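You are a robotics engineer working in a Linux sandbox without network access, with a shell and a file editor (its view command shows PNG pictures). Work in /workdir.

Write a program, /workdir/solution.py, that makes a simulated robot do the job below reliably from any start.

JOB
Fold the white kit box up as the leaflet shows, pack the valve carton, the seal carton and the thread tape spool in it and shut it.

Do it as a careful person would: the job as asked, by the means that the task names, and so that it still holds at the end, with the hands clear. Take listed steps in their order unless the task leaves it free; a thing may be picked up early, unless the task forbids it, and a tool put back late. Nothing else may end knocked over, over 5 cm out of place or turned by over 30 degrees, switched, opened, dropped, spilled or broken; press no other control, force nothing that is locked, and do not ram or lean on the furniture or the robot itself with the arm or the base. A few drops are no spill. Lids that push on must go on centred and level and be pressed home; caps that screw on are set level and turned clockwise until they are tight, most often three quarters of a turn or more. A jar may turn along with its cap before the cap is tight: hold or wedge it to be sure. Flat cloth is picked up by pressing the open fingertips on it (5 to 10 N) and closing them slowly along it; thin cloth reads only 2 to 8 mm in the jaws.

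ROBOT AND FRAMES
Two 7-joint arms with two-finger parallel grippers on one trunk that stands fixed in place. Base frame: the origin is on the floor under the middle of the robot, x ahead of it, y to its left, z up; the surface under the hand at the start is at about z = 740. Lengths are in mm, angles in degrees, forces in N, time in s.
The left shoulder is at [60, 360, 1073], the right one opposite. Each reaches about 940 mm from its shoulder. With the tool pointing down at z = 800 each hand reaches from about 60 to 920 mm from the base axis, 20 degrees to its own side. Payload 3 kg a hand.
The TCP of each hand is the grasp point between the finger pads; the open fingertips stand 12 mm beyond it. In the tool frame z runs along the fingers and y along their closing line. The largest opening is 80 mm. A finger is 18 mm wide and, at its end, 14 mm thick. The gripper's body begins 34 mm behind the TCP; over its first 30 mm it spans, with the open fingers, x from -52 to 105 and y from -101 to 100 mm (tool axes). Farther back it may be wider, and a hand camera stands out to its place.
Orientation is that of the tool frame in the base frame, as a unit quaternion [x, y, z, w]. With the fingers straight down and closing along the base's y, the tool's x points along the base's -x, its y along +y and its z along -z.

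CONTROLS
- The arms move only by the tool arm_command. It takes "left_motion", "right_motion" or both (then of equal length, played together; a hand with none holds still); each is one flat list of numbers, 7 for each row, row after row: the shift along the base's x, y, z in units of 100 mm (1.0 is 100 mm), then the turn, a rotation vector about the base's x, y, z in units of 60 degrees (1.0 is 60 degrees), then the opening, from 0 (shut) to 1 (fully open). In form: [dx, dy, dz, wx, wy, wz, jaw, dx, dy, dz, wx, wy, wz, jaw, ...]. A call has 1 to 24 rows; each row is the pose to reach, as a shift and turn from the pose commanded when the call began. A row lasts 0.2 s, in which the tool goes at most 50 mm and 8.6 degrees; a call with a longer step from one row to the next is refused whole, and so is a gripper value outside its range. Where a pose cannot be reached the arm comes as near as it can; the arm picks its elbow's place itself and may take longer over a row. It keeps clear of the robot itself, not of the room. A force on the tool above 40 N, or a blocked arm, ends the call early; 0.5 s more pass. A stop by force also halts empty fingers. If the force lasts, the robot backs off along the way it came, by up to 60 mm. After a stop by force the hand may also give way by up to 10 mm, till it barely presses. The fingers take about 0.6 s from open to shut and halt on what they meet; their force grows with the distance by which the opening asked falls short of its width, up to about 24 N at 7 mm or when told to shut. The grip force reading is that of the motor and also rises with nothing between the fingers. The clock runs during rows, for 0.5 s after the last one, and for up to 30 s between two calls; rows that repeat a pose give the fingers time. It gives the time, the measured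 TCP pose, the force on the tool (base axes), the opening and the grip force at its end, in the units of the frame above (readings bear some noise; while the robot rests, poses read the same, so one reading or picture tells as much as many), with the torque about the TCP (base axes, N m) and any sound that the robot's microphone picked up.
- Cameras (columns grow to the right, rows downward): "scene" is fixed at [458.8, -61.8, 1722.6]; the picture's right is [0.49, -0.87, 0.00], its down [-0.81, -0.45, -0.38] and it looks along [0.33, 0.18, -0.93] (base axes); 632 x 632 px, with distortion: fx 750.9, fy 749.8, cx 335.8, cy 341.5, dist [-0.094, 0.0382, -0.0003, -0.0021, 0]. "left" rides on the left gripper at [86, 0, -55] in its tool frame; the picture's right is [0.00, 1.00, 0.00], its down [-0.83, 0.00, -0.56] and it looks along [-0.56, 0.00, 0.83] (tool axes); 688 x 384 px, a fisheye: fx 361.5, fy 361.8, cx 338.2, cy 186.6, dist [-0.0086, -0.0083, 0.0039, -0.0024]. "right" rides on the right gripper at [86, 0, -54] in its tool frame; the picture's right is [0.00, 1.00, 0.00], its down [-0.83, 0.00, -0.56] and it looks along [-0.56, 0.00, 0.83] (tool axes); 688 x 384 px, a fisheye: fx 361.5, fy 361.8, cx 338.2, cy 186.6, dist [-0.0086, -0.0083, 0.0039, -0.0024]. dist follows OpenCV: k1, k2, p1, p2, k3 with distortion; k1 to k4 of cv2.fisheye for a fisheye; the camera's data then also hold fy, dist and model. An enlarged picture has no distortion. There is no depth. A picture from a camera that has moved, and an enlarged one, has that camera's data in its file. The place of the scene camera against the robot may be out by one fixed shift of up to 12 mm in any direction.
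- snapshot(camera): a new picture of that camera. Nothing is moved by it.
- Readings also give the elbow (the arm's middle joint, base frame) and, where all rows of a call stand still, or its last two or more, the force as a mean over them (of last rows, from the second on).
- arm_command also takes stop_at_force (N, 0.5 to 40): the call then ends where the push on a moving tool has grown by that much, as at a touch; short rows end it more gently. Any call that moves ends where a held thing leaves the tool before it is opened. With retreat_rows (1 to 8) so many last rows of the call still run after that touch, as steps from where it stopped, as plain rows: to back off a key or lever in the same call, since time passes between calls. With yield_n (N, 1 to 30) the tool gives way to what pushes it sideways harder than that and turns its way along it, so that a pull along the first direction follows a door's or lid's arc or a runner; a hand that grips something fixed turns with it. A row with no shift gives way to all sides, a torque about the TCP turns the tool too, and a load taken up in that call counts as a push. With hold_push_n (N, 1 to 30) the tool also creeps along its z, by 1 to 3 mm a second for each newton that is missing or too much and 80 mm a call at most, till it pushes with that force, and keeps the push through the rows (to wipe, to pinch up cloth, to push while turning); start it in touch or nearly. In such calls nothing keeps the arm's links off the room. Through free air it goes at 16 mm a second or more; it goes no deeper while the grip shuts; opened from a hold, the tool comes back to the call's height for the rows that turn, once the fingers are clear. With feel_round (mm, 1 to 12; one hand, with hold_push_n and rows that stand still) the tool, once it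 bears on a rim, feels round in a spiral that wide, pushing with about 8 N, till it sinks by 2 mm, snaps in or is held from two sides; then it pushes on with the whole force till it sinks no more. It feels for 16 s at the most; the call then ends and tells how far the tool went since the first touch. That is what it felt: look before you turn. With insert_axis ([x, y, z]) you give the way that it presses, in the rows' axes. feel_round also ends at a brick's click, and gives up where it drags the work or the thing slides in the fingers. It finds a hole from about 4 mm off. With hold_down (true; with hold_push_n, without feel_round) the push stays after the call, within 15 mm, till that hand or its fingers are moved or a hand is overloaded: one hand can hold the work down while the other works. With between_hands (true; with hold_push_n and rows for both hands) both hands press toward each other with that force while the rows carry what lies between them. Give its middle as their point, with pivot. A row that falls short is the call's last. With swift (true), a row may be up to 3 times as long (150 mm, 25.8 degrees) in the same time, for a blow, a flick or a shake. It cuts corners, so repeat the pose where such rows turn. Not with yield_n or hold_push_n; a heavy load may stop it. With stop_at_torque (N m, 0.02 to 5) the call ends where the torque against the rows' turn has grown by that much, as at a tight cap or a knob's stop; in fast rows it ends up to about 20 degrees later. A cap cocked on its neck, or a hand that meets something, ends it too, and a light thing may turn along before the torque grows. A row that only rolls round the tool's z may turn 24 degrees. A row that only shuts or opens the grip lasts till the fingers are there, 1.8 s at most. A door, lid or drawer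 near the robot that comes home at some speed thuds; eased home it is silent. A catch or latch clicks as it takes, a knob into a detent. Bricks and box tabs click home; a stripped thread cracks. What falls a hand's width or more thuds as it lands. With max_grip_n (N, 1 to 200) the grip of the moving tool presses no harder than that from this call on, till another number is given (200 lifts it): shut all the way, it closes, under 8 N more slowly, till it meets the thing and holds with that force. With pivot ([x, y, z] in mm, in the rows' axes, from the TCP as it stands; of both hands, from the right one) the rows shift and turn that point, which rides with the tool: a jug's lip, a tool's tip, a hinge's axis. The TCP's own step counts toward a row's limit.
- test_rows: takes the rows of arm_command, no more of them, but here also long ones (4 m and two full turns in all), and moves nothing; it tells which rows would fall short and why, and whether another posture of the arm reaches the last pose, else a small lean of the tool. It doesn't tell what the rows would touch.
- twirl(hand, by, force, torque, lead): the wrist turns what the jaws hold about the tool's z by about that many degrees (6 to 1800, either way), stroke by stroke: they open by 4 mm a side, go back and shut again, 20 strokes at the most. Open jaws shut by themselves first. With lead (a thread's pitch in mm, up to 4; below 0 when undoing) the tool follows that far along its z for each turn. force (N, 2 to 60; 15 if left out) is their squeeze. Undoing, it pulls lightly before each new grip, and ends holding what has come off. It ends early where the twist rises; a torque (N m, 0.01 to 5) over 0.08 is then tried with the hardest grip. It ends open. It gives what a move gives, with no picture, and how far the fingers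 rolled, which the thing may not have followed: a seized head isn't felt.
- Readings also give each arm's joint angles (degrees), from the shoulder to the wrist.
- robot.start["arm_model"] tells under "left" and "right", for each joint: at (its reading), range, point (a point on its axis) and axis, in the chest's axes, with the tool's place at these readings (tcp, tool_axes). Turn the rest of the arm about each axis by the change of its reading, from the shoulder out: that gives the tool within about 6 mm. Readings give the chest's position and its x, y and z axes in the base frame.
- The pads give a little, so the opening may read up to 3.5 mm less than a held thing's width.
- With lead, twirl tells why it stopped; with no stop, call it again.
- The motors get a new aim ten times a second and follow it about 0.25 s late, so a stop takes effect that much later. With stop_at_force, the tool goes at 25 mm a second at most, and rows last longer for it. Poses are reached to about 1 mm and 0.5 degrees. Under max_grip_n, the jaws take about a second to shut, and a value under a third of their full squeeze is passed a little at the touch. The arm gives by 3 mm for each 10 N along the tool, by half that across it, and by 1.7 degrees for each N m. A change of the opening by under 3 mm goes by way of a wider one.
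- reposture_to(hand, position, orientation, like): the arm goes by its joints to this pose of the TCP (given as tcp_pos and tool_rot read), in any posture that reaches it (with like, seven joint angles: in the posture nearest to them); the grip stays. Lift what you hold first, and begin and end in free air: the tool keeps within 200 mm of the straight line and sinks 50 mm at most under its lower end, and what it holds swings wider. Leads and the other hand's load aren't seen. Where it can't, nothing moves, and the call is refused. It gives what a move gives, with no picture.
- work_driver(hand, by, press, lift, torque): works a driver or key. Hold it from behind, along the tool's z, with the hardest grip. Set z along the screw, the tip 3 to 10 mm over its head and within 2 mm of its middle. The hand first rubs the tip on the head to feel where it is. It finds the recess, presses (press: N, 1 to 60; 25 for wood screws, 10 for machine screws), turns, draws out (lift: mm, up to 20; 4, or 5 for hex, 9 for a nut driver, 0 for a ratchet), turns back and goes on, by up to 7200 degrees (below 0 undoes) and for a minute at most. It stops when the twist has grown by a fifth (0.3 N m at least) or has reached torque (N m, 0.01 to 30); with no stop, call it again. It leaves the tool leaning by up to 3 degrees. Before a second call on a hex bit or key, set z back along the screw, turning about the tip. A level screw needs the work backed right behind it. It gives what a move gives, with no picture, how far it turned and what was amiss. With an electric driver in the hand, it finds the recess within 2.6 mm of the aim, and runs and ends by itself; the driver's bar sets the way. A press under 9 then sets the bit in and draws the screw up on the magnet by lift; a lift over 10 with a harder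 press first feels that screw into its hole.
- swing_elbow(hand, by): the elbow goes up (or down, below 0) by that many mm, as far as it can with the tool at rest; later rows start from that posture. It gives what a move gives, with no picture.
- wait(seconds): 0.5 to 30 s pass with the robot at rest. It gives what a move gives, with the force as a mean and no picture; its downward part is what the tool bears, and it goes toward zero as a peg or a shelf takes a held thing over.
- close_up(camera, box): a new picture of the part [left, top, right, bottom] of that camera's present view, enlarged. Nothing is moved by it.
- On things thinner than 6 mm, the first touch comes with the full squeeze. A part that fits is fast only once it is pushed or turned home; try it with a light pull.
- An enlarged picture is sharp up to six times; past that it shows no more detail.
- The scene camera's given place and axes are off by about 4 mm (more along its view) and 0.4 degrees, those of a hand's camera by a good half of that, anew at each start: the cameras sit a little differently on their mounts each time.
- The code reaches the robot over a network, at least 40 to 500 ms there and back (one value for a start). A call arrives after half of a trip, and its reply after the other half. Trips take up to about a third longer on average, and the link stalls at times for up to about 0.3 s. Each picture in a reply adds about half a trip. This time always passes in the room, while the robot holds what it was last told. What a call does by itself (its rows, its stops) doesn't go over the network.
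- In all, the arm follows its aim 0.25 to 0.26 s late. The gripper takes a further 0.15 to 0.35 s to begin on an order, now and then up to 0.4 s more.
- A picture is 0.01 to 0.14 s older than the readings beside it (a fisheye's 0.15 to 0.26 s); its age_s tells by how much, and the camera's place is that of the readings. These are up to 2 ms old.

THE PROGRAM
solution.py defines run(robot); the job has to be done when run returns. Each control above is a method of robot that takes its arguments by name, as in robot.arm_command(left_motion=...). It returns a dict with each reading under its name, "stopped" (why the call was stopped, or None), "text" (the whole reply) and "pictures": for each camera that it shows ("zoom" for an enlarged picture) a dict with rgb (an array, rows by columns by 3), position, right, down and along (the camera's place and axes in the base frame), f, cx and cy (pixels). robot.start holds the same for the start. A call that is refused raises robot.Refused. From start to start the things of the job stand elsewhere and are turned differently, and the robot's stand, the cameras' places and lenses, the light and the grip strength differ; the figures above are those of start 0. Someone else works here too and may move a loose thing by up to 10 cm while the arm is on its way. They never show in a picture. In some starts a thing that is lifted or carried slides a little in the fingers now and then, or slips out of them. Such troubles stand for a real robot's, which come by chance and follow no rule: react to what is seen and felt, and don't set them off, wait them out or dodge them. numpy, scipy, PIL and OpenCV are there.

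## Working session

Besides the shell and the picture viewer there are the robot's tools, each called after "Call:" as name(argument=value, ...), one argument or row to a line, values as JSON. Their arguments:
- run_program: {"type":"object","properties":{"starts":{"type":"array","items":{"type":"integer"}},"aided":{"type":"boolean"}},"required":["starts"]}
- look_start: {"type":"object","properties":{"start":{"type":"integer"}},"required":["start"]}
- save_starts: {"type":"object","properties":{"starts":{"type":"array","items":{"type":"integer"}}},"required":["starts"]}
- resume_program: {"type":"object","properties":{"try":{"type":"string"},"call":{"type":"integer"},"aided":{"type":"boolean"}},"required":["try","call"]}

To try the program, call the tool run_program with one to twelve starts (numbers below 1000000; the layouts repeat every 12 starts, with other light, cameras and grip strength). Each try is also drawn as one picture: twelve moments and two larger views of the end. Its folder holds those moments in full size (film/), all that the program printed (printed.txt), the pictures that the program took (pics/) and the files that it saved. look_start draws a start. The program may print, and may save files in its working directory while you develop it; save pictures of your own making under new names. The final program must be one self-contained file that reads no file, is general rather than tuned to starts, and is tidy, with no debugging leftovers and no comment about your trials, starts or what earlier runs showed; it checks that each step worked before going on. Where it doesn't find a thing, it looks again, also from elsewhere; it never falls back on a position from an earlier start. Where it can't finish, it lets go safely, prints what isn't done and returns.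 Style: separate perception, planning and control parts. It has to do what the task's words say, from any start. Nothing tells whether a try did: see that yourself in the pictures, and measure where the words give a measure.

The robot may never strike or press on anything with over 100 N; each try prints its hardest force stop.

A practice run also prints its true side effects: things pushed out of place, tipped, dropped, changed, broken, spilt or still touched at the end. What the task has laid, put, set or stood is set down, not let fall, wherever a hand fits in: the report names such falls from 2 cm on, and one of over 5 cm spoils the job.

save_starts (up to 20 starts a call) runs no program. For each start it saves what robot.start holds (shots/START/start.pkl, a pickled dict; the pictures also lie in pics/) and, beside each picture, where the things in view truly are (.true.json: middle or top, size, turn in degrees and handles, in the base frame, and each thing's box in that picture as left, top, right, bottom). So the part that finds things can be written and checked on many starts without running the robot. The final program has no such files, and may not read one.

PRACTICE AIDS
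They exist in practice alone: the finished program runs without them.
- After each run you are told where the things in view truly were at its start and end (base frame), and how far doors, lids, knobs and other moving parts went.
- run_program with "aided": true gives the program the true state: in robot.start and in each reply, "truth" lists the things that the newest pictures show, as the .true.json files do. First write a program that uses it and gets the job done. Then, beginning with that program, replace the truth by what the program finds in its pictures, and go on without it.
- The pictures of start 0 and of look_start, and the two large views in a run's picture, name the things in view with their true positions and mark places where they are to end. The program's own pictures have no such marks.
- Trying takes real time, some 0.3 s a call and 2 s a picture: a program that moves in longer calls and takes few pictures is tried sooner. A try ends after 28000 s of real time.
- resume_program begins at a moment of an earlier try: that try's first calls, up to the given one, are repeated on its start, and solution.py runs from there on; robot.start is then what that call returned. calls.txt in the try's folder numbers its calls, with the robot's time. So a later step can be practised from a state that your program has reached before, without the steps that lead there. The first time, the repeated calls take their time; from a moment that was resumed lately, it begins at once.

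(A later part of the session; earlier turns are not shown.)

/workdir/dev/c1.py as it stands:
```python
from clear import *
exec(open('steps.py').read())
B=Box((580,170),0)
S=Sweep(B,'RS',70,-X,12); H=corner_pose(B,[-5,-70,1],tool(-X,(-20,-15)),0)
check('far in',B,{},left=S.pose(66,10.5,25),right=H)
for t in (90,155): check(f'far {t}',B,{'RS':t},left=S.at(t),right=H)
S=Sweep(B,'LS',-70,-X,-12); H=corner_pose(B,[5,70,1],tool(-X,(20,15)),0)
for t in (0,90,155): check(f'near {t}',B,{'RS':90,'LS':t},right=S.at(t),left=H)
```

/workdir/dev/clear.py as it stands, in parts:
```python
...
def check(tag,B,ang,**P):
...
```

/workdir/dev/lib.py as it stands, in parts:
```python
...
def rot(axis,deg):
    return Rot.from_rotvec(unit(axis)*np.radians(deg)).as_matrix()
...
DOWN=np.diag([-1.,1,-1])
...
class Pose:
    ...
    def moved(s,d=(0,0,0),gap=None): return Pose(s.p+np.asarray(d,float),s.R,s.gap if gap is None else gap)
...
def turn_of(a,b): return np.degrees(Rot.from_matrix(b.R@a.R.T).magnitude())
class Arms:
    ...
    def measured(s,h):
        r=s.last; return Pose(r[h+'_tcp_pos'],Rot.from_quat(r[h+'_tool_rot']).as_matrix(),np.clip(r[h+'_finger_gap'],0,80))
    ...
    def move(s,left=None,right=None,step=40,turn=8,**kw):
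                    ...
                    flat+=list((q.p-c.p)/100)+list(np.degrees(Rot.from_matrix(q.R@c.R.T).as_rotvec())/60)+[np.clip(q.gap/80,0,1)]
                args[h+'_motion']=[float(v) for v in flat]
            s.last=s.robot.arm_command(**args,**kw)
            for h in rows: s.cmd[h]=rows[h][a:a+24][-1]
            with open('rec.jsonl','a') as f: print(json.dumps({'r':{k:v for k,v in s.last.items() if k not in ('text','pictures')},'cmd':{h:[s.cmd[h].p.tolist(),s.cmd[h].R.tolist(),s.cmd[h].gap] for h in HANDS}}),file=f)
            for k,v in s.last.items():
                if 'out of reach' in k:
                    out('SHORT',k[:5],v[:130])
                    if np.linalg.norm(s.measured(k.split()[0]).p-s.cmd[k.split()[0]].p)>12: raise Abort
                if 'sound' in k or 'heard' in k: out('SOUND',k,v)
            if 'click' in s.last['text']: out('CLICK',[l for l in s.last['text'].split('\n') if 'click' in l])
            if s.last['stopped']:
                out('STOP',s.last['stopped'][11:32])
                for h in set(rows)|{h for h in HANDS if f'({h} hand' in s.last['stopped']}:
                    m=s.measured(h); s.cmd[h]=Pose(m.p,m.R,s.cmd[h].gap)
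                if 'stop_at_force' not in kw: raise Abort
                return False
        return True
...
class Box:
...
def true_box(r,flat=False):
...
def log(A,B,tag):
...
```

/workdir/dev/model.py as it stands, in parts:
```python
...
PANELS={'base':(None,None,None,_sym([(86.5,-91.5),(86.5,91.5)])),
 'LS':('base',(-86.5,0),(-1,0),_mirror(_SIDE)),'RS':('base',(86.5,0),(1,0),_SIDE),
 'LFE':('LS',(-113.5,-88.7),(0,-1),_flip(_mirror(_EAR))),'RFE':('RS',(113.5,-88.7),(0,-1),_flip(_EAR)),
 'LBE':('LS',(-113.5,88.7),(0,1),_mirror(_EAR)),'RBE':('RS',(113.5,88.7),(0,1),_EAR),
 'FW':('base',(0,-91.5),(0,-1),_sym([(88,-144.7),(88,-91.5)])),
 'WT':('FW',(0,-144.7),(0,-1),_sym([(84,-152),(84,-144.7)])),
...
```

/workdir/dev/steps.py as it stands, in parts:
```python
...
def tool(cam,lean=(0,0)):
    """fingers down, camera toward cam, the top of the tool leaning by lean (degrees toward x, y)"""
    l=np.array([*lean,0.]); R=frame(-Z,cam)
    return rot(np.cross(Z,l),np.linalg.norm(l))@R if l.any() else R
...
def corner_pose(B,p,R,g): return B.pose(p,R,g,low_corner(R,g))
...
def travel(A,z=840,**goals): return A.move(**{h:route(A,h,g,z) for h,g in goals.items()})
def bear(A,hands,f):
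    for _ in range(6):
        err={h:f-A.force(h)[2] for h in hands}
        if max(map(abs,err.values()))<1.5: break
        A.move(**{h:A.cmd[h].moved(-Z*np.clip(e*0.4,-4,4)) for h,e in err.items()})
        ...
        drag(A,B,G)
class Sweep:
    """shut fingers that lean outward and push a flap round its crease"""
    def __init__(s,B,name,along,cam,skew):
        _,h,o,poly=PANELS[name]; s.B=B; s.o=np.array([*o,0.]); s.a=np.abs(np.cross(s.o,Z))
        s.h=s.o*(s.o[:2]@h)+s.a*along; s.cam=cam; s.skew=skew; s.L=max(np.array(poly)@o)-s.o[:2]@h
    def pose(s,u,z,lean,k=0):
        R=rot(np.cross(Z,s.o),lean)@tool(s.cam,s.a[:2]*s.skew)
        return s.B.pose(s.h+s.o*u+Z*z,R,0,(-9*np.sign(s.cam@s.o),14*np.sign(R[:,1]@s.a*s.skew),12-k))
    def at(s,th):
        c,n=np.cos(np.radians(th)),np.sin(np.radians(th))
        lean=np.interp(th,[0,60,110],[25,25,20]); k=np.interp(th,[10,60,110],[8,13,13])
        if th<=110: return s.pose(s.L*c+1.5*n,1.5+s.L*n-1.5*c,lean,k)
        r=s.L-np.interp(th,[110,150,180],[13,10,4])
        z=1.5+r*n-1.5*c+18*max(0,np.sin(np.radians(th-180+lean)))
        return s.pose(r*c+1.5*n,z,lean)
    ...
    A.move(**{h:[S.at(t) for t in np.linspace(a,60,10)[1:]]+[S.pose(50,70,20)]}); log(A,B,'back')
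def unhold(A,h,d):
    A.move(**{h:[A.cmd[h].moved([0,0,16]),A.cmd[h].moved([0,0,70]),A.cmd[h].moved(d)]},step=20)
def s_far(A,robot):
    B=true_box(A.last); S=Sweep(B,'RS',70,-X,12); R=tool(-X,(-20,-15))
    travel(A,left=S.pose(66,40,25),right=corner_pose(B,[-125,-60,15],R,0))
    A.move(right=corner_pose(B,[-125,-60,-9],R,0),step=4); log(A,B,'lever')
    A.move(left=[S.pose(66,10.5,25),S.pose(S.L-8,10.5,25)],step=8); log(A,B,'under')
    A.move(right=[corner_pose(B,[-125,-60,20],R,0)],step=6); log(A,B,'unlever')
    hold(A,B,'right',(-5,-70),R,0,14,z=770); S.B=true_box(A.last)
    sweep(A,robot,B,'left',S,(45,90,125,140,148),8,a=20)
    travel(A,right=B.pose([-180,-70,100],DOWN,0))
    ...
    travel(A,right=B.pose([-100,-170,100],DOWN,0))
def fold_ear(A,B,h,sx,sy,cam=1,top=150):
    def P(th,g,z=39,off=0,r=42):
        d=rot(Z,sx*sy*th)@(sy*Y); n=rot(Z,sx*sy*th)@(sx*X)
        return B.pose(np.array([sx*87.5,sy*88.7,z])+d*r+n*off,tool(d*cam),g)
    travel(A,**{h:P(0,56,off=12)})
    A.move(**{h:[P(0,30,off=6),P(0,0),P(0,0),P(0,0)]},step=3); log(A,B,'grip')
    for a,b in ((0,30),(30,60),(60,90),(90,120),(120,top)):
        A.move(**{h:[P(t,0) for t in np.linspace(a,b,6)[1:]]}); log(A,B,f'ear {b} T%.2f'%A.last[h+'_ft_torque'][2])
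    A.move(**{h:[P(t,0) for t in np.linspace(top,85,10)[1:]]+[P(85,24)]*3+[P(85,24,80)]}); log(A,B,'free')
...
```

```bash
cd /workdir; python - <<'E'
s=open('dev/steps.py').read()
a=s.index("def s_far("); b=s.index("def fold_ear(")
s=s[:a]+'''class Hook:
    """open jaws across a crease; the outer finger's ledge lifts the flap and its pad and tip push it over"""
    def __init__(s,B,name,along,cam,skew,gap=80):
        _,h,o,poly=PANELS[name]; s.B=B; s.o=np.array([*o,0.]); s.a=np.abs(np.cross(s.o,Z))
        s.h=s.o*(s.o[:2]@h)+s.a*along; s.cam=cam; s.skew=skew; s.L=max(np.array(poly)@o)-s.o[:2]@h; s.gap=gap
    def pose(s,u,z,lean,k,skew=None):
        skew=s.skew if skew is None else skew
        R=rot(np.cross(Z,s.o),lean)@tool(s.cam,s.a[:2]*skew)
        low=np.sign(R[:,0]@s.a*skew)
        return s.B.pose(s.h+s.o*u+Z*z,R,s.gap,(low*(9-k),s.gap/2*np.sign(R[:,1]@s.o),12-k))
    def at(s,th,r=None):
        c,n=np.cos(np.radians(th)),np.sin(np.radians(th))
        lean=np.interp(th,[0,20,60],[22,12,5]); k=np.interp(th,[80,100],[18,0])
        if r is None: r=s.L-np.interp(th,[50,80,100,150,180],[8,0,14,12,4])
        return s.pose(r*c+1.5*n,1.5+r*n-1.5*c,lean,k,s.skew*np.interp(th,[20,70],[.3,1]))
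def hsweep(A,robot,B,h,S,stops,wait,a):
    for b in stops:
        A.move(**{h:[S.at(t) for t in np.linspace(a,b,int(abs(b-a)/6)+2)[1:]]}); log(A,B,f'->{b}'); a=b
    if wait: A.last=robot.wait(seconds=wait); log(A,B,'held')
    A.move(**{h:[S.at(t) for t in np.linspace(a,100,6)[1:]]+[S.pose(18,42,5,0),S.pose(22,70,5,0)]}); log(A,B,'back')
HOLDR=tool(-X,(-10,5))
def s_far(A,robot):
    B=true_box(A.last); S=Hook(B,'RS',60,Y,20)
    travel(A,left=S.pose(60,60,12,18,6),right=corner_pose(B,[-125,-70,15],HOLDR,80))
    A.move(right=corner_pose(B,[-125,-70,-11],HOLDR,80),step=4); log(A,B,'lever')
    A.move(left=[S.pose(60,25,12,18,6),S.pose(S.L-11,25,12,18,6)],step=8); log(A,B,'under')
    A.move(right=[corner_pose(B,[-125,-70,20],HOLDR,80),corner_pose(B,[0,-60,25],HOLDR,80)],step=20); log(A,B,'unlever')
    A.move(right=corner_pose(B,[0,-60,-4],HOLDR,80),left=S.at(32),step=4); bear(A,['right'],13); log(A,B,'hold')
    S.B=true_box(A.last)
    hsweep(A,robot,B,'left',S,(60,90,125,140,148),8,a=32)
def s_near(A,robot):
    B=true_box(A.last); S=Hook(B,'LS',60,Y,20)
    A.move(left=[S.pose(62,80,22,18,6),S.pose(62,-5,22,18,6)]); A.move(left=S.pose(S.L-8,-5,22,18,6),step=6); log(A,B,'under')
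    hsweep(A,robot,B,'left',S,(30,60,90,125,140,148),8,a=0)
    A.move(right=A.cmd['right'].moved([0,0,20]),step=8)
    travel(A,right=B.pose([0,-190,100],DOWN,56))
'''+s[b:]
open('dev/steps.py','w').write(s)
open('dev/c1.py','w').write('''from clear import *
exec(open('steps.py').read())
B=Box((580,170),0)
S=Hook(B,'RS',60,Y,20); H=corner_pose(B,[0,-60,1],HOLDR,80)
check('far in',B,{},left=S.pose(60,25,12,18,6),right=corner_pose(B,[-125,-70,-11],HOLDR,80))
for t in (32,90,145): check(f'far {t}',B,{'RS':t},left=S.at(t),right=H)
S=Hook(B,'LS',60,Y,20)
check('over',B,{},left=S.pose(-40,70,5,0),right=H)
for t in (0,30,90,145): check(f'near {t}',B,{'RS':90,'LS':t},left=S.at(t),right=H)
''')
E
cd dev; python c1.py
```

```text
far in
  left ik 0.0 q3 -6 q4 95 q7 -90 table 37 card: body-RS 49 body-RBE 50 cam-RW 59
  right ik 0.0 q3 -1 q4 120 q7 72 table 99 card: body-LS 27 body-LFE 33 body-base 38
  hands: body-body 133 fore-wrist 136 fing-body 168 body-fing 177
far 32
  left ik 0.0 q3 -4 q4 102 q7 -95 table 36 card: body-RS 17 body-RBE 18 cam-RBE 37
  right ik 0.0 q3 2 q4 99 q7 57 table 40 card: body-base 39 cam-LFE 45 body-FW 46
  hands: body-body 51 block-body 61 fing-body 69 wrist-body 82
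far 90
  left ik 0.0 q3 2 q4 116 q7 -108 table 62 card: body-RS 21 body-RBE 23 cam-RBE 36
  right ik 0.0 q3 2 q4 99 q7 57 table 40 card: body-base 39 block-RS 40 block-RFE 41
  hands: block-body 35 fing-body 57 body-body 57 wrist-body 84
far 145
  left ik 0.0 q3 3 q4 122 q7 -110 table 52 card: body-RS 35 body-RBE 36 cam-RBE 38
  right ik 0.0 q3 2 q4 99 q7 57 table 40 card: body-RS 26 body-RFE 33 block-RS 37
  hands: block-body 26 fing-body 53 body-body 53 wrist-body 68
over
  left ik 0.0 q3 -7 q4 133 q7 -124 table 96 card: cam-LID 94 cam-BW 98 body-LS 103
  right ik 0.0 q3 2 q4 99 q7 57 table 40 card: body-base 39 cam-LFE 45 body-FW 46
  hands: block-body 37 fing-body 49 body-body 51 fore-wrist 77
near 0
  left ik 0.0 q3 -4 q4 153 q7 -71 table 59 card: body-LS 21 body-LBE 21 cam-LW 36
  right ik 0.0 q3 2 q4 99 q7 57 table 40 card: body-base 39 block-RS 40 block-RFE 41
  hands: body-body 47 block-body 68 fing-body 71 wrist-body 83
near 30
  left ik 0.0 q3 12 q4 150 q7 -66 table 60 card: body-LS 17 body-LBE 18 cam-LBE 38
  right ik 0.0 q3 2 q4 99 q7 57 table 40 card: cam-LFE 30 cam-LS 31 body-base 39
  hands: body-body 51 block-body 51 fing-body 69 wrist-body 71
near 90
  left ik 0.0 q3 11 q4 138 q7 -130 table 63 card: body-LS 21 body-LBE 23 cam-LBE 36
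  right ik 0.0 q3 2 q4 99 q7 57 table 40 card: cam-LFE 1 cam-LS 7 stalk-LFE 15
  hands: block-body 30 fing-body 57 body-body 58 wrist-body 87
near 145
  left ik 0.0 q3 7 q4 132 q7 -128 table 52 card: body-RS 23 body-RBE 25 body-LS 35
  right ik 0.0 q3 2 q4 99 q7 57 table 40 card: body-LS 26 body-LFE 30 cam-LFE 35
  hands: block-body 26 body-body 53 fing-body 53 wrist-body 72
```

```bash
cd /workdir; sed -i "s/HOLDR=tool(-X,(-10,5))/HOLDR=tool(-X,(8,5))/; s/,60,Y,20)/,70,Y,20)/; s/\[0,-60,/[0,-72,/g" dev/steps.py dev/c1.py; (cd dev; python c1.py | grep -E "^[fno]|hands" | cut -c1-50 | paste - -); ./B "far near" 29 18
```

```text
far in	  hands: fore-wrist 118 body-body 127 fing-body 16
far 32	  hands: block-body 68 body-body 73 wrist-body 90 
far 90	  hands: block-body 52 fing-body 79 body-body 80 w
far 145	  hands: block-body 48 fing-body 74 body-body 75 w
over	  hands: block-body 52 fing-body 70 body-body 73 b
near 0	  hands: body-body 70 block-body 87 fing-body 93 w
near 30	  hands: block-body 73 body-body 73 fing-body 91 w
near 90	  hands: block-body 54 fing-body 79 body-body 79 w
near 145	  hands: block-body 48 fing-body 75 body-body 75 w
```

Call:
resume_program(
  try="029_start3",
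  call=18,
  aided=true,
)

```text
start 3: the program ran to its end; ended at 95 s after 24 calls; force stops 0; side effects: none; picture: runs/030_start3/film.png
truly, at the start (base frame, mm): white kit box middle [703.0, 162.0, 741.0], turned 24.0 degrees; valve carton middle [843.0, -149.0, 750.0], turned -60.0 degrees; white kit box inside top [703.0, 164.0, 743.0], turned 24.0 degrees; seal carton middle [715.0, -105.0, 750.0], turned -107.0 degrees; thread tape spool middle [709.0, -192.0, 749.0], turned -99.0 degrees; white kit box left back ear middle [553.0, 224.0, 741.0], turned to 0.0 degrees (shut 90.0, open 0.0); white kit box left lid wing middle [515.0, 335.0, 741.0], turned to 0.0 degrees (shut 90.0, open 0.0); white kit box back wall middle [656.0, 270.0, 741.0], turned to -0.0 degrees (shut 90.0, open 0.0); white kit box lid middle [610.0, 374.0, 741.0], turned to -0.0 degrees (shut 90.0, open 0.0); white kit box left side middle [600.0, 116.0, 741.0], turned to -0.0 degrees (shut 90.0, open 0.0); white kit box lid flap middle [566.0, 473.0, 741.0], turned to 0.0 degrees (shut 90.0, open 0.0); white kit box right back ear middle [759.0, 315.0, 741.0], turned to 0.0 degrees (shut 90.0, open 0.0); white kit box right lid wing middle [703.0, 418.0, 741.0], turned to 0.0 degrees (shut 90.0, open 0.0); white kit box left front ear middle [648.0, 9.0, 741.0], turned to -0.0 degrees (shut 90.0, open 0.0); white kit box right side middle [807.0, 208.0, 741.0], turned to -0.0 degrees (shut 90.0, open 0.0); white kit box front wall middle [751.0, 54.0, 741.0], turned to -0.0 degrees (shut 90.0, open 0.0)
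truly, at the end (base frame, mm): white kit box middle [580.0, 171.0, 741.0], turned 1.0 degrees; valve carton middle [843.0, -149.0, 750.0], turned -60.0 degrees; white kit box inside top [580.0, 172.0, 743.0], turned 1.0 degrees; seal carton middle [715.0, -105.0, 750.0], turned -107.0 degrees; thread tape spool middle [709.0, -192.0, 749.0], turned -99.0 degrees; white kit box left side middle [476.0, 168.0, 761.0], turned to 47.6 degrees (shut 90.0, open 0.0); white kit box left back ear middle [473.0, 286.0, 761.0], turned to 0.0 degrees (shut 90.0, open 0.0); white kit box inner wall middle [584.0, -7.0, 743.0], turned to 0.0 degrees (shut 90.0, open 0.0); white kit box wall top middle [584.0, 22.0, 742.0], turned to 1.0 degrees (shut 90.0, open 0.0); white kit box front wall middle [583.0, 52.0, 742.0], turned to 0.8 degrees (shut 90.0, open 0.0); white kit box right front ear middle [687.0, 56.0, 761.0], turned to -0.2 degrees (shut 90.0, open 0.0); white kit box back wall middle [577.0, 289.0, 741.0], turned to -0.0 degrees (shut 90.0, open 0.0); white kit box left front ear middle [478.0, 51.0, 761.0], turned to -1.3 degrees (shut 90.0, open 0.0); white kit box left lid wing middle [472.0, 403.0, 742.0], turned to 0.1 degrees (shut 90.0, open 0.0); white kit box right side middle [685.0, 173.0, 761.0], turned to 47.3 degrees (shut 90.0, open 0.0); white kit box lid middle [574.0, 402.0, 741.0], turned to -0.0 degrees (shut 90.0, open 0.0)
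truly, parts that move: white kit box left back ear turns from 90 (shut) to 0 (open) degrees: 0 at the start, 0 to 0 on the way, 0 at the end; white kit box left lid wing turns from 90 (shut) to 0 (open) degrees: 0 at the start, 0 to 0.1 on the way, 0.1 at the end; white kit box back wall turns from 90 (shut) to 0 (open) degrees: -0 at the start, -3.6 to -0 on the way, -0 at the end; white kit box lid turns from 90 (shut) to 0 (open) degrees: -0 at the start, -2.4 to -0 on the way, -0 at the end; white kit box left side turns from 90 (shut) to 0 (open) degrees: -0 at the start, -2.5 to 89.7 on the way, 47.6 at the end; white kit box lid flap turns from 90 (shut) to 0 (open) degrees: 0 at the start, 0 to 0 on the way, 0 at the end; white kit box right back ear turns from 90 (shut) to 0 (open) degrees: 0 at the start, -4.6 to 0 on the way, -4.2 at the end; white kit box right lid wing turns from 90 (shut) to 0 (open) degrees: 0 at the start, 0 to 0.2 on the way, 0.2 at the end
```

```bash
cd /workdir; ./L
```

```text
/workdir/runs/030_start3 13:57
== far #18
lever    #20 |l |r | box 579,171,751 yaw 0 tilt 11
under    #21 |l |r | box 578,171,750 yaw 0 tilt 10 LS=-2.5
unlever  #22 |l |r | box 579,171,748 yaw 0 tilt 8 LS=-1.4
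hold     #23 |l F1.4,1.2,-2.8 |r F-4.6,-5.1,11.8 e1.0,0.2,6.1 g79.2 | box 578,171,749 yaw 1 tilt 5 RS=12.8 RFE=3.7 FW=4.7 BW=-2.8 LID=-1.5
->60     #24 |l F5.7,4.4,-2.4 e2.3,2.0,0.3 |r F-7.8,-2.1,15.8 e0.5,2.6,8.0 rot2 | box 572,173,754 yaw 4 tilt 7 RS=22.9 FW=7.1 BW=-3.6 LID=-2.2
->90     #25 |l F8.6,8.2,-2.5 e4.2,3.6,0.4 |r F-10.3,-0.5,18.8 e-0.7,3.8,9.1 rot2 | box 566,173,761 yaw 8 tilt 11 RS=40.3 RFE=1.3 RBE=-3.0 FW=11.4 WT=1.0
->125    #26 |l F5.1,4.3,-2.8 e2.3,2.0,0.1 |r F-9.2,-0.7,13.9 e-1.0,2.9,6.2 rot2 | box 562,172,750 yaw 10 tilt 5 RS=83.9 RFE=-5.9 RBE=-4.5 FW=5.2 BW=-2.9 LID=-1.6
->140    #27 |l F3.4,4.3,-1.2 e1.6,2.6,0.0 |r F-6.2,-1.6,11.9 e-0.1,1.7,5.4 | box 558,170,743 yaw 14 tilt 1 RS=87.3 RFE=-1.2 FW=1.4 BW=-1.4 LID=-0.8
->148    #28 |l F4.0,2.8,1.9 e2.1,2.9,1.8 |r F-6.3,-1.4,11.9 e-0.1,1.6,5.4 | box 557,169,741 yaw 15 tilt 0 RS=90.9 BW=0.0 LID=-0.0
held     #29 |l F3.3,3.0,1.5 e1.6,2.8,1.6 |r F-5.8,-2.5,11.7 e0.1,1.4,5.4 |
back     #30 |l |r F-3.5,-0.9,10.1 e0.7,1.6,5.5 | RS=52.4 FW=0.8
== near #30
under    #32 |l |r F-3.9,0.2,10.7 e1.4,1.3,5.5 | box 558,169,741 yaw 15 tilt 0
->30     #33 |l F-1.3,0.9,-3.1 |r F0.6,1.1,11.0 e3.6,1.2,6.4 | box 561,170,748 yaw 15 tilt 4 LS=12.0 RS=47.3 RFE=0.1 FW=5.2 BW=-2.4 LID=-1.2
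->60     #34 |l F-2.6,1.6,-4.2 |r F5.1,0.4,11.0 e5.2,0.8,7.7 rot2 | box 565,171,752 yaw 13 tilt 5 LS=34.9
->90     #35 |l F-3.3,1.9,-0.4 |r F3.8,-0.9,8.5 e4.5,-0.0,5.9 | box 567,170,745 yaw 11 tilt 2 LS=73.0 LFE=-2.3 FW=2.4
->125    #36 |l F-5.0,2.7,2.5 |r F4.2,-2.1,9.7 e4.1,-0.6,5.6 | box 574,170,741 yaw 7 tilt 0 LS=88.0 LFE=-1.3 FW=0.9 BW=0.0 LID=-0.0
->140    #37 |l F-3.0,1.1,1.9 |r F3.4,-2.1,8.9 e4.0,-0.5,5.6 | box 578,171,741 yaw 4 tilt 0 LS=89.7
->148    #38 |l F-3.1,1.9,2.4 |r F2.6,-1.6,8.6 e3.8,-0.5,5.6 | box 581,171,741 yaw 2 tilt 0 LS=86.7
held     #39 |l F-3.3,3.5,0.2 |r F3.4,-2.7,9.1 e3.9,-0.5,5.6 | box 582,171,741 yaw 2 tilt 0 LS=85.4
back     #40 |l |r F2.8,-1.8,7.7 e3.4,-0.1,5.5 | LS=47.7
```

```bash
cd /workdir; python - <<'E'
s=open('dev/steps.py').read()
a=s.index("class Hook"); b=s.index("def fold_ear(")
s=s[:a]+'''class Hook:
    """open jaws across a crease: the outer finger's ledge under the flap, the inner fingertip on the panel within"""
    def __init__(s,B,name,along,cam,skew=6):
        _,h,o,poly=PANELS[name]; s.B=B; s.o=np.array([*o,0.]); s.a=np.abs(np.cross(s.o,Z))
        s.h=s.o*(s.o[:2]@h)+s.a*along; s.cam=cam; s.skew=skew; s.L=max(np.array(poly)@o)-s.o[:2]@h
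    def R(s,lean): return rot(np.cross(Z,s.o),lean)@tool(s.cam,-s.cam[:2]*s.skew)
    def ledge(s,u,z,lean,gap):
        R=s.R(lean); return s.B.pose(s.h+s.o*u+Z*z,R,gap,(9,gap/2*np.sign(R[:,1]@s.o),-6))
    def heel(s,u,z,lean,gap):
        R=s.R(lean); return s.B.pose(s.h+s.o*u+Z*z-18*s.cam,R,gap,(-9,-(gap/2+14)*np.sign(R[:,1]@s.o),12))
def crease(A,B,h,S):
    A.move(**{h:[S.heel(-24,4,0,48)]},step=4,turn=4); log(A,B,'seat')
    A.move(**{h:[S.heel(-24,1,-l,48) for l in (6,12,18,24)]},turn=3); log(A,B,'prised')
    A.move(**{h:[S.heel(-24,2,-l,48) for l in (18,12,6)]+[S.heel(-24,7,5,48),S.heel(-14,12,8,48),S.heel(-10,70,8,48)]},turn=6,step=15); log(A,B,'off')
def s_far(A,robot):
    B=true_box(A.last); S=Hook(B,'RS',20,Y); R=tool(-X,(-12,-12))
    travel(A,left=S.ledge(60,60,12,80),right=corner_pose(B,[-125,-70,15],R,0))
    A.move(right=corner_pose(B,[-125,-70,-11],R,0),step=4); log(A,B,'lever')
    A.move(left=[S.ledge(60,25,12,80),S.ledge(S.L-11,25,12,80),S.ledge(S.L-11,28,18,48)],step=8); log(A,B,'under')
    A.move(right=[corner_pose(B,[-125,-70,z],R,0) for z in (-5,0,20,80)]); log(A,B,'unlever')
    crease(A,B,'left',S)
def s_near(A,robot):
    B=true_box(A.last); S=Hook(B,'LS',-10,-Y)
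    travel(A,right=S.ledge(64,-5,34,48)); A.move(right=[S.ledge(S.L-8,-5,34,48),S.ledge(S.L-8,1,28,48)],step=6); log(A,B,'under')
    crease(A,B,'right',S)
def s_squeeze(A,robot):
    B=true_box(A.last)
    def P(sx,th,off=0,up=0):
        c,n=np.cos(np.radians(th)),np.sin(np.radians(th))
        lean=np.interp(th,[30,90],[15,12]); k=np.interp(th,[20,50,95,110],[10,13,13,0]); r=53.5-np.interp(th,[95,110,150],[0,13,11])
        return B.pose([sx*(86.5+r*c+1.5*n+off),0,1.5+r*n-1.5*c+up],tool(-X,(sx*lean,0)),0,(9*sx,0,12-k))
    both=lambda ths,**kw:dict(left=[P(1,t,**kw) for t in ths],right=[P(-1,t,**kw) for t in ths])
    travel(A,left=P(1,22,12),right=P(-1,22,12)); A.move(**both([22]),step=4); log(A,B,'touch'); a=22
    for b in (45,70,95,125,140,148):
        A.move(**both(np.linspace(a,b,int((b-a)/5)+2)[1:])); log(A,B,f'->{b}'); a=b
    A.last=robot.wait(seconds=8); log(A,B,'held')
    A.move(**both(np.linspace(a,70,12))); A.move(**both([70],off=10,up=50)); log(A,B,'free')
'''+s[b:]
a=s.index("class Sweep"); b=s.index("def unhold(")
s=s[:a]+s[b:]
open('dev/steps.py','w').write(s)
open('dev/c1.py','w').write('''from clear import *
exec(open('steps.py').read())
B=Box((580,170),0)
def P(sx,th,cam,off=0,up=0):
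        c,n=np.cos(np.radians(th)),np.sin(np.radians(th))
        lean=np.interp(th,[30,90,150],[15,12,25]); k=np.interp(th,[20,50,95,110],[10,13,13,0]); r=53.5-np.interp(th,[95,110,150],[0,13,11])
        return B.pose([sx*(86.5+r*c+1.5*n+off),0,1.5+r*n-1.5*c+up],tool(cam,(sx*lean,0)),0,(-9*sx*cam[0],0,12))
for cam in (-X,X):
  for t in (22,90,148): check(f'far {t}',B,{'RS':t,'LS':t},left=P(1,t,cam),right=P(-1,t,-X))
''')
E
cd dev; python c1.py
```

```text
far 22
  left ik 0.0 q3 -4 q4 71 q7 11 table 57 card: body-RS 45 body-RBE 46 body-RFE 46
  right ik 0.0 q3 -1 q4 108 q7 82 table 99 card: body-LS 45 body-LBE 46 body-LFE 46
  hands: fore-wrist 44 fore-fore 130 fore-body 164 cam-block 170
far 90
  left ik 0.0 q3 -5 q4 93 q7 11 table 94 card: body-RS 46 body-RBE 48 body-RFE 48
  right ik 0.0 q3 4 q4 102 q7 71 table 99 card: body-LS 46 body-LBE 48 body-LFE 48
  hands: fore-wrist -0 cam-block 66 cam-body 90 stalk-block 91
far 148
  left ik 0.0 q3 -4 q4 87 q7 10 table 52 card: body-RS 46 body-RBE 46 body-RFE 46
  right ik 0.0 q3 -3 q4 98 q7 89 table 88 card: body-LS 46 body-LBE 46 body-LFE 46
  hands: cam-block 33 fore-wrist 36 cam-body 55 stalk-block 59
far 22
  left ik 0.0 q3 7 q4 71 q7 -164 table 49 card: body-RS 45 body-RBE 46 body-RFE 46
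  right ik 0.0 q3 -1 q4 108 q7 82 table 99 card: body-LS 45 body-LBE 46 body-LFE 46
  hands: fore-wrist 58 fore-fore 144 fore-body 166 fore-block 175
far 90
  left ik 0.0 q3 7 q4 93 q7 -163 table 90 card: body-RS 46 body-RBE 48 body-RFE 48
  right ik 0.0 q3 4 q4 102 q7 71 table 99 card: body-LS 46 body-LBE 48 body-LFE 48
  hands: fore-wrist 15 fore-fore 106 block-block 116 fore-body 119
far 148
  left ik 0.0 q3 8 q4 88 q7 -164 table 32 card: body-RS 46 body-RBE 46 body-RFE 46
  right ik 0.0 q3 -3 q4 98 q7 89 table 88 card: body-LS 46 body-LBE 46 body-LFE 46
  hands: fore-wrist 49 block-block 72 block-body 99 body-block 99
```

```bash
cd /workdir; python - <<'E'
s=open('dev/steps.py').read()
a=s.index("def s_squeeze"); b=s.index("    both=lambda")
s=s[:a]+'''def push_side(B,sx,th,off=0,up=0):
    c,n=np.cos(np.radians(th)),np.sin(np.radians(th))
    lean=np.interp(th,[30,90,150],[15,15,22]); k=np.interp(th,[20,50,95,110],[10,13,13,0]); r=53.5-np.interp(th,[95,110,150],[0,13,11])
    return B.pose([sx*(86.5+r*c+1.5*n+off),0,1.5+r*n-1.5*c+up],tool(rot(Z,15)@X*sx,(sx*lean,sx*8)),0,(-9,-14,12-k))
def s_squeeze(A,robot):
    B=true_box(A.last); P=lambda *a,**k:push_side(B,*a,**k)
'''+s[b:]
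open('dev/steps.py','w').write(s)
open('dev/c1.py','w').write('''from clear import *
exec(open('steps.py').read())
B=Box((580,170),0)
print(push_side(B,1,90).R)
for t in (22,90,148): check(f'far {t}',B,{'RS':t,'LS':t},left=push_side(B,1,t),right=push_side(B,-1,t))
''')
E
cd dev; python c1.py; cd ..; ./B "far near squeeze" 29 18
```

```text
[[ 0.9  0.3 -0.3]
 [ 0.2 -1.  -0.1]
 [-0.3  0.1 -1. ]]
far 22
  left ik 0.0 q3 8 q4 72 q7 -154 table 35 card: body-RS 22 body-RBE 23 body-RFE 50
  right ik 0.0 q3 -1 q4 109 q7 67 table 99 card: body-LS 22 body-LFE 23 body-LBE 50
  hands: fore-wrist 86 fore-fore 170 fore-body 173 fore-block 177
far 90
  left ik 0.0 q3 9 q4 90 q7 -154 table 68 card: body-RS 21 body-RBE 23 block-RS 48
  right ik 0.0 q3 3 q4 105 q7 60 table 99 card: body-LS 21 body-LFE 23 block-LS 48
  hands: fore-wrist 54 block-block 118 fore-block 131 fore-body 132
far 148
  left ik 0.0 q3 9 q4 92 q7 -155 table 36 card: body-RS 33 body-RBE 34 body-BW 52
  right ik 0.0 q3 -3 q4 100 q7 69 table 61 card: body-LS 33 body-LFE 34 body-FW 52
  hands: fore-wrist 62 block-block 67 block-body 93 body-block 93
```

Call:
resume_program(
  try="029_start3",
  call=18,
  aided=true,
)

```text
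start 3: the program ran to its end; ended at 94 s after 23 calls; force stops 0; side effects: none; picture: runs/031_start3/film.png
truly, at the start (base frame, mm): white kit box middle [703.0, 162.0, 741.0], turned 24.0 degrees; valve carton middle [843.0, -149.0, 750.0], turned -60.0 degrees; white kit box inside top [703.0, 164.0, 743.0], turned 24.0 degrees; seal carton middle [715.0, -105.0, 750.0], turned -107.0 degrees; thread tape spool middle [709.0, -192.0, 749.0], turned -99.0 degrees; white kit box left back ear middle [553.0, 224.0, 741.0], turned to 0.0 degrees (shut 90.0, open 0.0); white kit box left lid wing middle [515.0, 335.0, 741.0], turned to 0.0 degrees (shut 90.0, open 0.0); white kit box back wall middle [656.0, 270.0, 741.0], turned to -0.0 degrees (shut 90.0, open 0.0); white kit box lid middle [610.0, 374.0, 741.0], turned to -0.0 degrees (shut 90.0, open 0.0); white kit box left side middle [600.0, 116.0, 741.0], turned to -0.0 degrees (shut 90.0, open 0.0); white kit box lid flap middle [566.0, 473.0, 741.0], turned to 0.0 degrees (shut 90.0, open 0.0); white kit box right back ear middle [759.0, 315.0, 741.0], turned to 0.0 degrees (shut 90.0, open 0.0); white kit box right lid wing middle [703.0, 418.0, 741.0], turned to 0.0 degrees (shut 90.0, open 0.0); white kit box left front ear middle [648.0, 9.0, 741.0], turned to -0.0 degrees (shut 90.0, open 0.0); white kit box right side middle [807.0, 208.0, 741.0], turned to -0.0 degrees (shut 90.0, open 0.0); white kit box front wall middle [751.0, 54.0, 741.0], turned to -0.0 degrees (shut 90.0, open 0.0)
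truly, at the end (base frame, mm): white kit box middle [653.0, 175.0, 742.0], turned 2.0 degrees; valve carton middle [843.0, -149.0, 750.0], turned -60.0 degrees; white kit box inside top [653.0, 177.0, 743.0], turned 2.0 degrees; seal carton middle [715.0, -105.0, 750.0], turned -107.0 degrees; thread tape spool middle [709.0, -192.0, 749.0], turned -99.0 degrees; white kit box right side middle [746.0, 179.0, 768.0], turned to 77.5 degrees (shut 90.0, open 0.0); white kit box left side middle [542.0, 170.0, 749.0], turned to 17.2 degrees (shut 90.0, open 0.0); white kit box right front ear middle [750.0, 61.0, 767.0], turned to 0.9 degrees (shut 90.0, open 0.0); white kit box front wall middle [658.0, 57.0, 742.0], turned to 0.0 degrees (shut 90.0, open 0.0); white kit box right back ear middle [740.0, 296.0, 767.0], turned to 0.9 degrees (shut 90.0, open 0.0); white kit box left back ear middle [537.0, 288.0, 749.0], turned to -0.0 degrees (shut 90.0, open 0.0); white kit box wall top middle [660.0, 27.0, 742.0], turned to 0.1 degrees (shut 90.0, open 0.0); white kit box back wall middle [649.0, 293.0, 742.0], turned to -0.0 degrees (shut 90.0, open 0.0); white kit box left front ear middle [547.0, 53.0, 749.0], turned to 0.0 degrees (shut 90.0, open 0.0); white kit box inner wall middle [661.0, -3.0, 742.0], turned to 0.0 degrees (shut 90.0, open 0.0); white kit box left lid wing middle [541.0, 405.0, 742.0], turned to 0.1 degrees (shut 90.0, open 0.0)
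truly, parts that move: white kit box left back ear turns from 90 (shut) to 0 (open) degrees: 0 at the start, 0 to 0 on the way, -0 at the end; white kit box left lid wing turns from 90 (shut) to 0 (open) degrees: 0 at the start, 0 to 0.1 on the way, 0.1 at the end; white kit box back wall turns from 90 (shut) to 0 (open) degrees: -0 at the start, -0 to 0.3 on the way, -0 at the end; white kit box lid turns from 90 (shut) to 0 (open) degrees: -0 at the start, -0 to -0 on the way, 0 at the end; white kit box left side turns from 90 (shut) to 0 (open) degrees: -0 at the start, -2.5 to 50.6 on the way, 17.2 at the end; white kit box lid flap turns from 90 (shut) to 0 (open) degrees: 0 at the start, 0 to 0 on the way, 0 at the end; white kit box right back ear turns from 90 (shut) to 0 (open) degrees: 0 at the start, -8.3 to 0.9 on the way, 0.9 at the end; white kit box right lid wing turns from 90 (shut) to 0 (open) degrees: 0 at the start, 0 to 0.7 on the way, 0.7 at the end
```

```bash
cd /workdir; ./L
```

```text
/workdir/runs/031_start3 14:00
== far #18
lever    #20 |l |r | box 579,171,751 yaw 0 tilt 11
under    #21 |l |r | box 579,171,750 yaw 0 tilt 9 LS=-2.5
unlever  #22 |l |r | box 579,171,749 yaw 0 tilt 9 LS=-1.5
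seat     #23 |l |r | box 577,169,742 yaw 0 tilt 1 RS=26.3
prised   #24 |l F-0.3,0.2,3.4 |r | box 577,169,741 yaw 0 tilt 0 RS=57.0
off      #25 |l |r | box 576,170,742 yaw 1 tilt 0 RS=26.4
== near #25
under    #27 |l |r | LS=-0.7
seat     #28 |l |r | box 580,173,742 yaw 0 tilt 0 LS=27.1
SHORT right row 5 (row 5: the arm would meet the other arm; short by 3.0 mm and 3.0 degrees)
prised   #29 |l |r F0.5,-0.8,1.6 e-6.4,0.2,-8.1 rot16 | box 579,172,742 yaw 0 tilt 0 LS=37.5 RW=0.7
off      #30 |l |r e-4.7,0.2,-9.8 rot15 | box 578,172,742 yaw 0 tilt 0 LS=15.9 RS=25.9
== squeeze #30
touch    #32 |l |r e-5.6,-0.3,-9.3 rot15 |
->45     #33 |l F5.3,0.4,0.2 |r F-5.4,-0.2,-0.1 e-8.7,1.0,-8.5 rot16 | LS=26.8 RS=40.8
->70     #34 |l F5.3,-0.7,2.1 |r F-5.6,-0.6,0.5 e-8.4,1.1,-9.5 rot16 | box 589,173,742 yaw 0 tilt 0 LS=41.9 RS=80.6
->95     #35 |l F3.5,-0.3,2.3 |r F-3.2,-0.1,-0.5 e-8.2,1.8,-9.5 rot15 | box 615,172,745 yaw -1 tilt 2 LS=37.3 RS=135.1 RFE=-0.7 RBE=-0.8
->125    #36 |l F6.1,1.1,8.8 e4.2,-0.4,4.8 |r F-8.1,1.2,3.5 e-9.6,2.5,-7.6 rot15 | box 619,172,741 yaw 0 tilt 0 LS=50.6 RS=141.3 RFE=-8.2 RBE=-8.3
->140    #37 |l F0.9,0.9,1.9 |r e-6.6,0.7,-9.1 rot15 | box 649,174,741 yaw 2 tilt 0 LS=22.6 RS=79.5 RFE=0.9 RBE=0.9
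->148    #38 |l F1.1,0.4,1.6 |r F-3.1,0.5,0.9 e-6.5,0.9,-8.8 rot15 | box 654,175,741 yaw 2 tilt 0 LS=17.6 RS=93.2
held     #39 |l F1.7,-0.4,0.8 |r F-2.2,-0.3,1.2 e-6.2,0.4,-9.2 rot15 | box 655,175,741 yaw 2 tilt 0
free     #41 |l e-2.4,-0.5,-2.2 |r e-6.5,-0.8,-10.2 rot15 | box 653,175,742 yaw 2 tilt 0 RS=77.5
```

```bash
cd /workdir; python - <<'E'
s=open('dev/steps.py').read()
s=s.replace("travel(A,right=S.ledge(64,-5,34,48));","travel(A,left=push_side(B,1,22,12,70),right=S.ledge(64,-5,34,48));")
open('dev/steps.py','w').write(s)
s=open('dev/lib.py').read()
s=s.replace("                    if np.linalg.norm(s.measured(k.split()[0]).p-s.cmd[k.split()[0]].p)>12: raise Abort\n","""                    h=k.split()[0]; m=s.measured(h); miss=np.linalg.norm(m.p-s.cmd[h].p)+turn_of(m,s.cmd[h])
                    s.cmd[h]=Pose(m.p,m.R,s.cmd[h].gap)
                    if miss>12: raise Abort
""")
open('dev/lib.py','w').write(s)
E
./B "far near squeeze fears front roll look" 29 18
```

```text
(no output)
```

Call:
resume_program(
  try="029_start3",
  call=18,
  aided=true,
)

```text
start 3: the program ran to its end; ended at 194 s after 66 calls; force stops 1, the hardest at 42 N; side effects: kit box inner is still touched; picture: runs/032_start3/film.png
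truly, at the start (base frame, mm): white kit box middle [703.0, 162.0, 741.0], turned 24.0 degrees; valve carton middle [843.0, -149.0, 750.0], turned -60.0 degrees; white kit box inside top [703.0, 164.0, 743.0], turned 24.0 degrees; seal carton middle [715.0, -105.0, 750.0], turned -107.0 degrees; thread tape spool middle [709.0, -192.0, 749.0], turned -99.0 degrees; white kit box left back ear middle [553.0, 224.0, 741.0], turned to 0.0 degrees (shut 90.0, open 0.0); white kit box left lid wing middle [515.0, 335.0, 741.0], turned to 0.0 degrees (shut 90.0, open 0.0); white kit box back wall middle [656.0, 270.0, 741.0], turned to -0.0 degrees (shut 90.0, open 0.0); white kit box lid middle [610.0, 374.0, 741.0], turned to -0.0 degrees (shut 90.0, open 0.0); white kit box left side middle [600.0, 116.0, 741.0], turned to -0.0 degrees (shut 90.0, open 0.0); white kit box lid flap middle [566.0, 473.0, 741.0], turned to 0.0 degrees (shut 90.0, open 0.0); white kit box right back ear middle [759.0, 315.0, 741.0], turned to 0.0 degrees (shut 90.0, open 0.0); white kit box right lid wing middle [703.0, 418.0, 741.0], turned to 0.0 degrees (shut 90.0, open 0.0); white kit box left front ear middle [648.0, 9.0, 741.0], turned to -0.0 degrees (shut 90.0, open 0.0); white kit box right side middle [807.0, 208.0, 741.0], turned to -0.0 degrees (shut 90.0, open 0.0); white kit box front wall middle [751.0, 54.0, 741.0], turned to -0.0 degrees (shut 90.0, open 0.0)
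truly, at the end (base frame, mm): white kit box middle [581.0, 180.0, 741.0], turned 1.0 degrees; valve carton middle [843.0, -149.0, 750.0], turned -60.0 degrees; white kit box inside top [581.0, 182.0, 743.0], turned 1.0 degrees; seal carton middle [715.0, -105.0, 750.0], turned -107.0 degrees; thread tape spool middle [709.0, -192.0, 749.0], turned -99.0 degrees; white kit box wall top middle [583.0, 91.0, 797.0], turned to 42.8 degrees (shut 90.0, open 0.0); white kit box inner wall middle [582.0, 119.0, 795.0], turned to 57.2 degrees (shut 90.0, open 0.0); white kit box front wall middle [583.0, 89.0, 768.0], turned to 90.6 degrees (shut 90.0, open 0.0); white kit box left front ear middle [523.0, 92.0, 771.0], turned to 93.2 degrees (shut 90.0, open 0.0); white kit box right front ear middle [643.0, 95.0, 771.0], turned to 93.3 degrees (shut 90.0, open 0.0); white kit box left side middle [492.0, 178.0, 768.0], turned to 84.3 degrees (shut 90.0, open 0.0); white kit box right side middle [670.0, 182.0, 768.0], turned to 84.3 degrees (shut 90.0, open 0.0); white kit box lid flap middle [574.0, 520.0, 742.0], turned to 0.3 degrees (shut 90.0, open 0.0); white kit box lid middle [577.0, 411.0, 741.0], turned to -0.0 degrees (shut 90.0, open 0.0); white kit box right lid wing middle [679.0, 417.0, 742.0], turned to 0.6 degrees (shut 90.0, open 0.0); white kit box back wall middle [579.0, 298.0, 741.0], turned to 0.0 degrees (shut 90.0, open 0.0)
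truly, parts that move: white kit box left back ear turns from 90 (shut) to 0 (open) degrees: 0 at the start, -11.7 to 0 on the way, -0.8 at the end; white kit box left lid wing turns from 90 (shut) to 0 (open) degrees: 0 at the start, 0 to 0.1 on the way, 0.1 at the end; white kit box back wall turns from 90 (shut) to 0 (open) degrees: -0 at the start, -1.8 to 0.1 on the way, 0 at the end; white kit box lid turns from 90 (shut) to 0 (open) degrees: -0 at the start, -0.1 to 1.4 on the way, -0 at the end; white kit box left side turns from 90 (shut) to 0 (open) degrees: -0 at the start, -2.5 to 141.6 on the way, 84.3 at the end; white kit box lid flap turns from 90 (shut) to 0 (open) degrees: 0 at the start, 0 to 0.3 on the way, 0.3 at the end; white kit box right back ear turns from 90 (shut) to 0 (open) degrees: 0 at the start, -11.2 to 0 on the way, -0.7 at the end; white kit box right lid wing turns from 90 (shut) to 0 (open) degrees: 0 at the start, 0 to 0.7 on the way, 0.6 at the end
```

```bash
cd /workdir; ./L
```

```text
/workdir/runs/032_start3 14:02
== far #18
lever    #20 |l |r | box 579,171,751 yaw 0 tilt 11
under    #21 |l |r | box 579,171,750 yaw 0 tilt 9 LS=-2.5
unlever  #22 |l |r | box 579,171,749 yaw 0 tilt 9 LS=-1.5
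seat     #23 |l |r | box 577,169,742 yaw 0 tilt 1 RS=26.3
prised   #24 |l F0.4,-0.2,2.5 |r | box 577,169,741 yaw 0 tilt 0 RS=57.1
off      #25 |l |r | box 576,170,741 yaw 1 tilt 0 RS=26.4
== near #25
under    #27 |l |r | box 575,171,742 yaw 1 tilt 0 LS=-0.6 RS=25.9
seat     #28 |l |r | box 580,172,743 yaw 0 tilt 1 LS=26.9
prised   #29 |l |r F-0.2,0.2,2.0 | box 579,173,742 yaw 0 tilt 0 LS=57.4
off      #30 |l |r | box 581,173,742 yaw 1 tilt 0 LS=26.9
== squeeze #30
touch    #32 |l |r |
->45     #33 |l F3.5,0.5,-1.3 |r F-3.4,-0.4,0.7 | LS=43.0 RS=41.0
->70     #34 |l F5.1,-0.3,2.4 |r F-3.6,0.3,1.1 | box 581,174,741 yaw 0 tilt 0 LS=67.1 RS=67.5
->95     #35 |l F4.2,-0.6,2.0 |r F-4.0,-0.3,1.0 | box 581,174,741 yaw 1 tilt 0 LS=97.8 RS=97.5
->125    #36 |l F1.9,-1.6,3.7 |r F-2.5,-1.3,3.5 | LS=122.6 RS=120.4
->140    #37 |l F3.5,-1.5,1.8 |r F-3.5,0.9,4.2 | box 582,174,741 yaw 2 tilt 0 LS=135.2 RS=135.4 LFE=-0.5 RFE=-0.7 LBE=-0.6 RBE=-0.7
->148    #38 |l F7.8,0.3,7.1 e2.9,0.4,4.2 |r F-9.1,-1.8,6.7 e-1.9,1.1,3.8 | box 581,174,741 yaw 2 tilt 0 LS=139.3 RS=138.8 LFE=-4.3 RFE=-4.0 LBE=-4.4 RBE=-4.0
held     #39 |l F6.5,0.2,4.0 e1.9,0.1,3.3 |r F-6.6,0.4,4.1 e-1.0,1.0,2.8 | LS=141.6 RS=141.4 LFE=-11.5 RFE=-10.9 LBE=-11.7 RBE=-11.2
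free     #41 |l e0.0,2.3,-2.3 |r e-0.6,-1.7,2.4 | box 581,173,741 yaw 1 tilt 0 LS=84.0 RS=83.8 LFE=-0.9 RFE=-0.9 LBE=-0.9 RBE=-0.8
== fears #41
hold     #45 |l F-0.5,-1.4,13.1 e1.4,-0.7,5.7 |r e-0.3,-1.6,2.6 | box 581,173,742 yaw 1 tilt 0 RW=0.7
grip     #47 |l F1.0,-0.7,13.6 e1.6,-0.7,5.7 |r F0.1,2.5,0.2 g2.5 | box 582,173,742 yaw 1 tilt 0 RS=89.8 RFE=0.5 BW=-0.8 LID=0.8
ear 30 T0.03 #48 |l F0.9,-1.5,12.5 e1.6,-0.7,5.7 |r g2.5 | RFE=29.7
ear 60 T-0.02 #49 |l F-1.4,-1.0,14.2 e1.6,-0.6,5.7 |r F2.2,-0.4,0.1 g2.5 | RFE=60.4
ear 90 T0.00 #50 |l F-1.7,-1.1,12.7 e1.6,-0.4,5.7 |r g2.5 | box 581,173,742 yaw 1 tilt 0 RFE=89.7 BW=-0.1 LID=0.2
ear 120 T0.08 #51 |l F-0.6,-0.3,13.3 e1.6,-0.6,5.7 |r F0.0,2.0,-1.0 g2.5 | RFE=119.4 BW=-0.9 LID=0.8
ear 150 T-0.02 #52 |l F-1.3,0.1,13.4 e1.7,-0.7,5.7 |r F-2.1,1.3,-0.7 g2.5 | RS=89.0 RFE=150.0
free     #53 |l F-0.5,-0.8,13.5 e1.8,-0.6,5.7 |r | box 582,173,742 yaw 1 tilt 0 RS=84.0 RFE=77.3 BW=-0.3 LID=0.3
grip     #55 |l F0.1,-1.2,13.4 e1.8,-0.6,5.7 |r g2.1 | LS=88.5 LFE=-0.3
ear 30 T-0.10 #56 |l F-1.6,0.5,13.4 e1.9,-0.4,5.7 |r F1.7,-0.7,1.7 g2.1 | box 581,173,742 yaw 1 tilt 0 LS=89.3 LFE=30.0 BW=-1.0 LID=0.8
ear 60 T-0.08 #57 |l F-1.0,0.3,14.7 e1.8,-0.3,5.6 |r F1.1,0.6,2.4 g2.1 | box 580,173,742 yaw 0 tilt 0 LFE=60.2
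ear 90 T-0.14 #58 |l F0.8,1.3,14.1 e1.8,-0.3,5.6 |r F1.0,1.7,2.1 g2.1 | LS=89.8 LFE=90.0
ear 120 T-0.21 #59 |l F-1.3,1.1,13.8 e1.8,-0.4,5.6 |r F2.2,5.0,1.0 g2.1 | LFE=119.8
ear 150 T-0.04 #60 |l F-0.2,-0.3,13.7 e1.6,-0.6,5.6 |r F2.1,6.4,0.8 g2.1 | box 581,173,742 yaw 0 tilt 0 LS=88.8 LFE=150.3 BW=-1.8 LID=1.4
free     #61 |l F-1.1,0.6,13.7 e1.6,-0.7,5.6 |r | LS=84.2 LFE=77.4 BW=-0.6 LID=0.5
== front #61
hold     #66 |l F-1.6,0.9,16.8 e2.1,-0.5,6.1 rot2 |r g77.3 | box 580,174,741 yaw 1 tilt 0 RS=81.6 BW=0.1 LID=-0.1
hooked   #68 |l F-1.4,0.6,16.7 e2.1,-0.5,6.1 rot2 |r g77.3 |
lifted   #69 |l F-1.0,1.5,16.1 e2.2,-0.6,6.1 rot2 |r g77.4 | FW=11.1 WT=5.3 IW=4.5
centred  #70 |l F-1.0,1.4,15.6 e2.5,-0.9,6.1 rot2 |r F-0.0,-1.1,-2.5 g77.6 | box 581,173,741 yaw 1 tilt 0 FW=12.8 WT=6.2 IW=5.2
fw75     #71 |l F-0.4,1.2,15.3 e2.5,-0.8,6.1 rot2 |r F0.9,-1.7,-0.5 | LS=79.3 RS=78.4 LFE=85.5 RFE=85.2 FW=73.3
let      #72 |l F0.1,0.8,14.3 e2.5,-0.8,6.1 rot2 |r | LFE=77.4 FW=33.8 WT=1.4 IW=1.4
== roll #72
fw90     #74 |l F0.3,0.6,16.2 e2.5,-1.0,6.2 rot2 |r | LS=77.8 RS=77.3 LFE=89.3 RFE=89.3 FW=88.8 WT=4.9 IW=4.0
roll     #75 |l F-0.8,0.1,15.6 e2.5,-1.0,6.1 rot2 |r F1.8,-2.9,-0.2 | LFE=99.6 RFE=99.2 FW=92.2 WT=10.1 IW=8.4
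roll     #76 |l F-1.3,1.4,15.5 e2.5,-0.9,6.2 rot2 |r F-0.8,-1.2,4.2 | LFE=111.3 RFE=110.1 FW=94.3 WT=31.2 IW=13.0
roll     #77 |l F1.2,0.1,13.4 e2.5,-1.0,6.4 |r F-4.8,-6.9,13.6 e0.3,-0.6,6.3 | LS=79.2 RS=79.2 LFE=107.9 RFE=107.8 FW=93.4 WT=45.3 IW=28.6
roll     #78 |l F2.0,1.6,13.7 e2.4,-1.0,6.4 g79.2 |r F-9.2,-15.6,30.8 e0.9,-2.0,16.8 rot2 g50.5 | LS=79.9 RS=79.9 LFE=107.3 RFE=107.2 WT=36.1 IW=49.9
unheld   #79 |l |r F-2.5,-8.1,26.1 e2.3,0.7,14.8 rot2 | box 582,177,741 yaw 1 tilt 0 LS=81.6 RS=81.6 LFE=107.8 RFE=107.7 FW=92.7 WT=38.8 IW=52.7
pinch40 G0 #82 |l |r F2.7,1.1,17.0 e2.8,2.3,11.1 | box 581,179,741 yaw 1 tilt 0 LS=83.0 RS=83.0 LFE=107.3 FW=92.1 WT=40.1 IW=55.3
pinch36 G0 #83 |l |r F-2.8,-2.3,31.8 e2.8,3.8,19.4 rot2 | LS=83.7 RS=83.7 LFE=106.7 RFE=106.7 WT=38.8 IW=59.9
STOP row 3 (right hand): t
ABORT    #84 |l |r F-0.4,-0.4,3.0 g35.0 | box 581,180,741 yaw 1 tilt 0 LS=84.3 RS=84.3 LFE=93.5 RFE=93.6 FW=90.7 WT=43.2 IW=57.3
```

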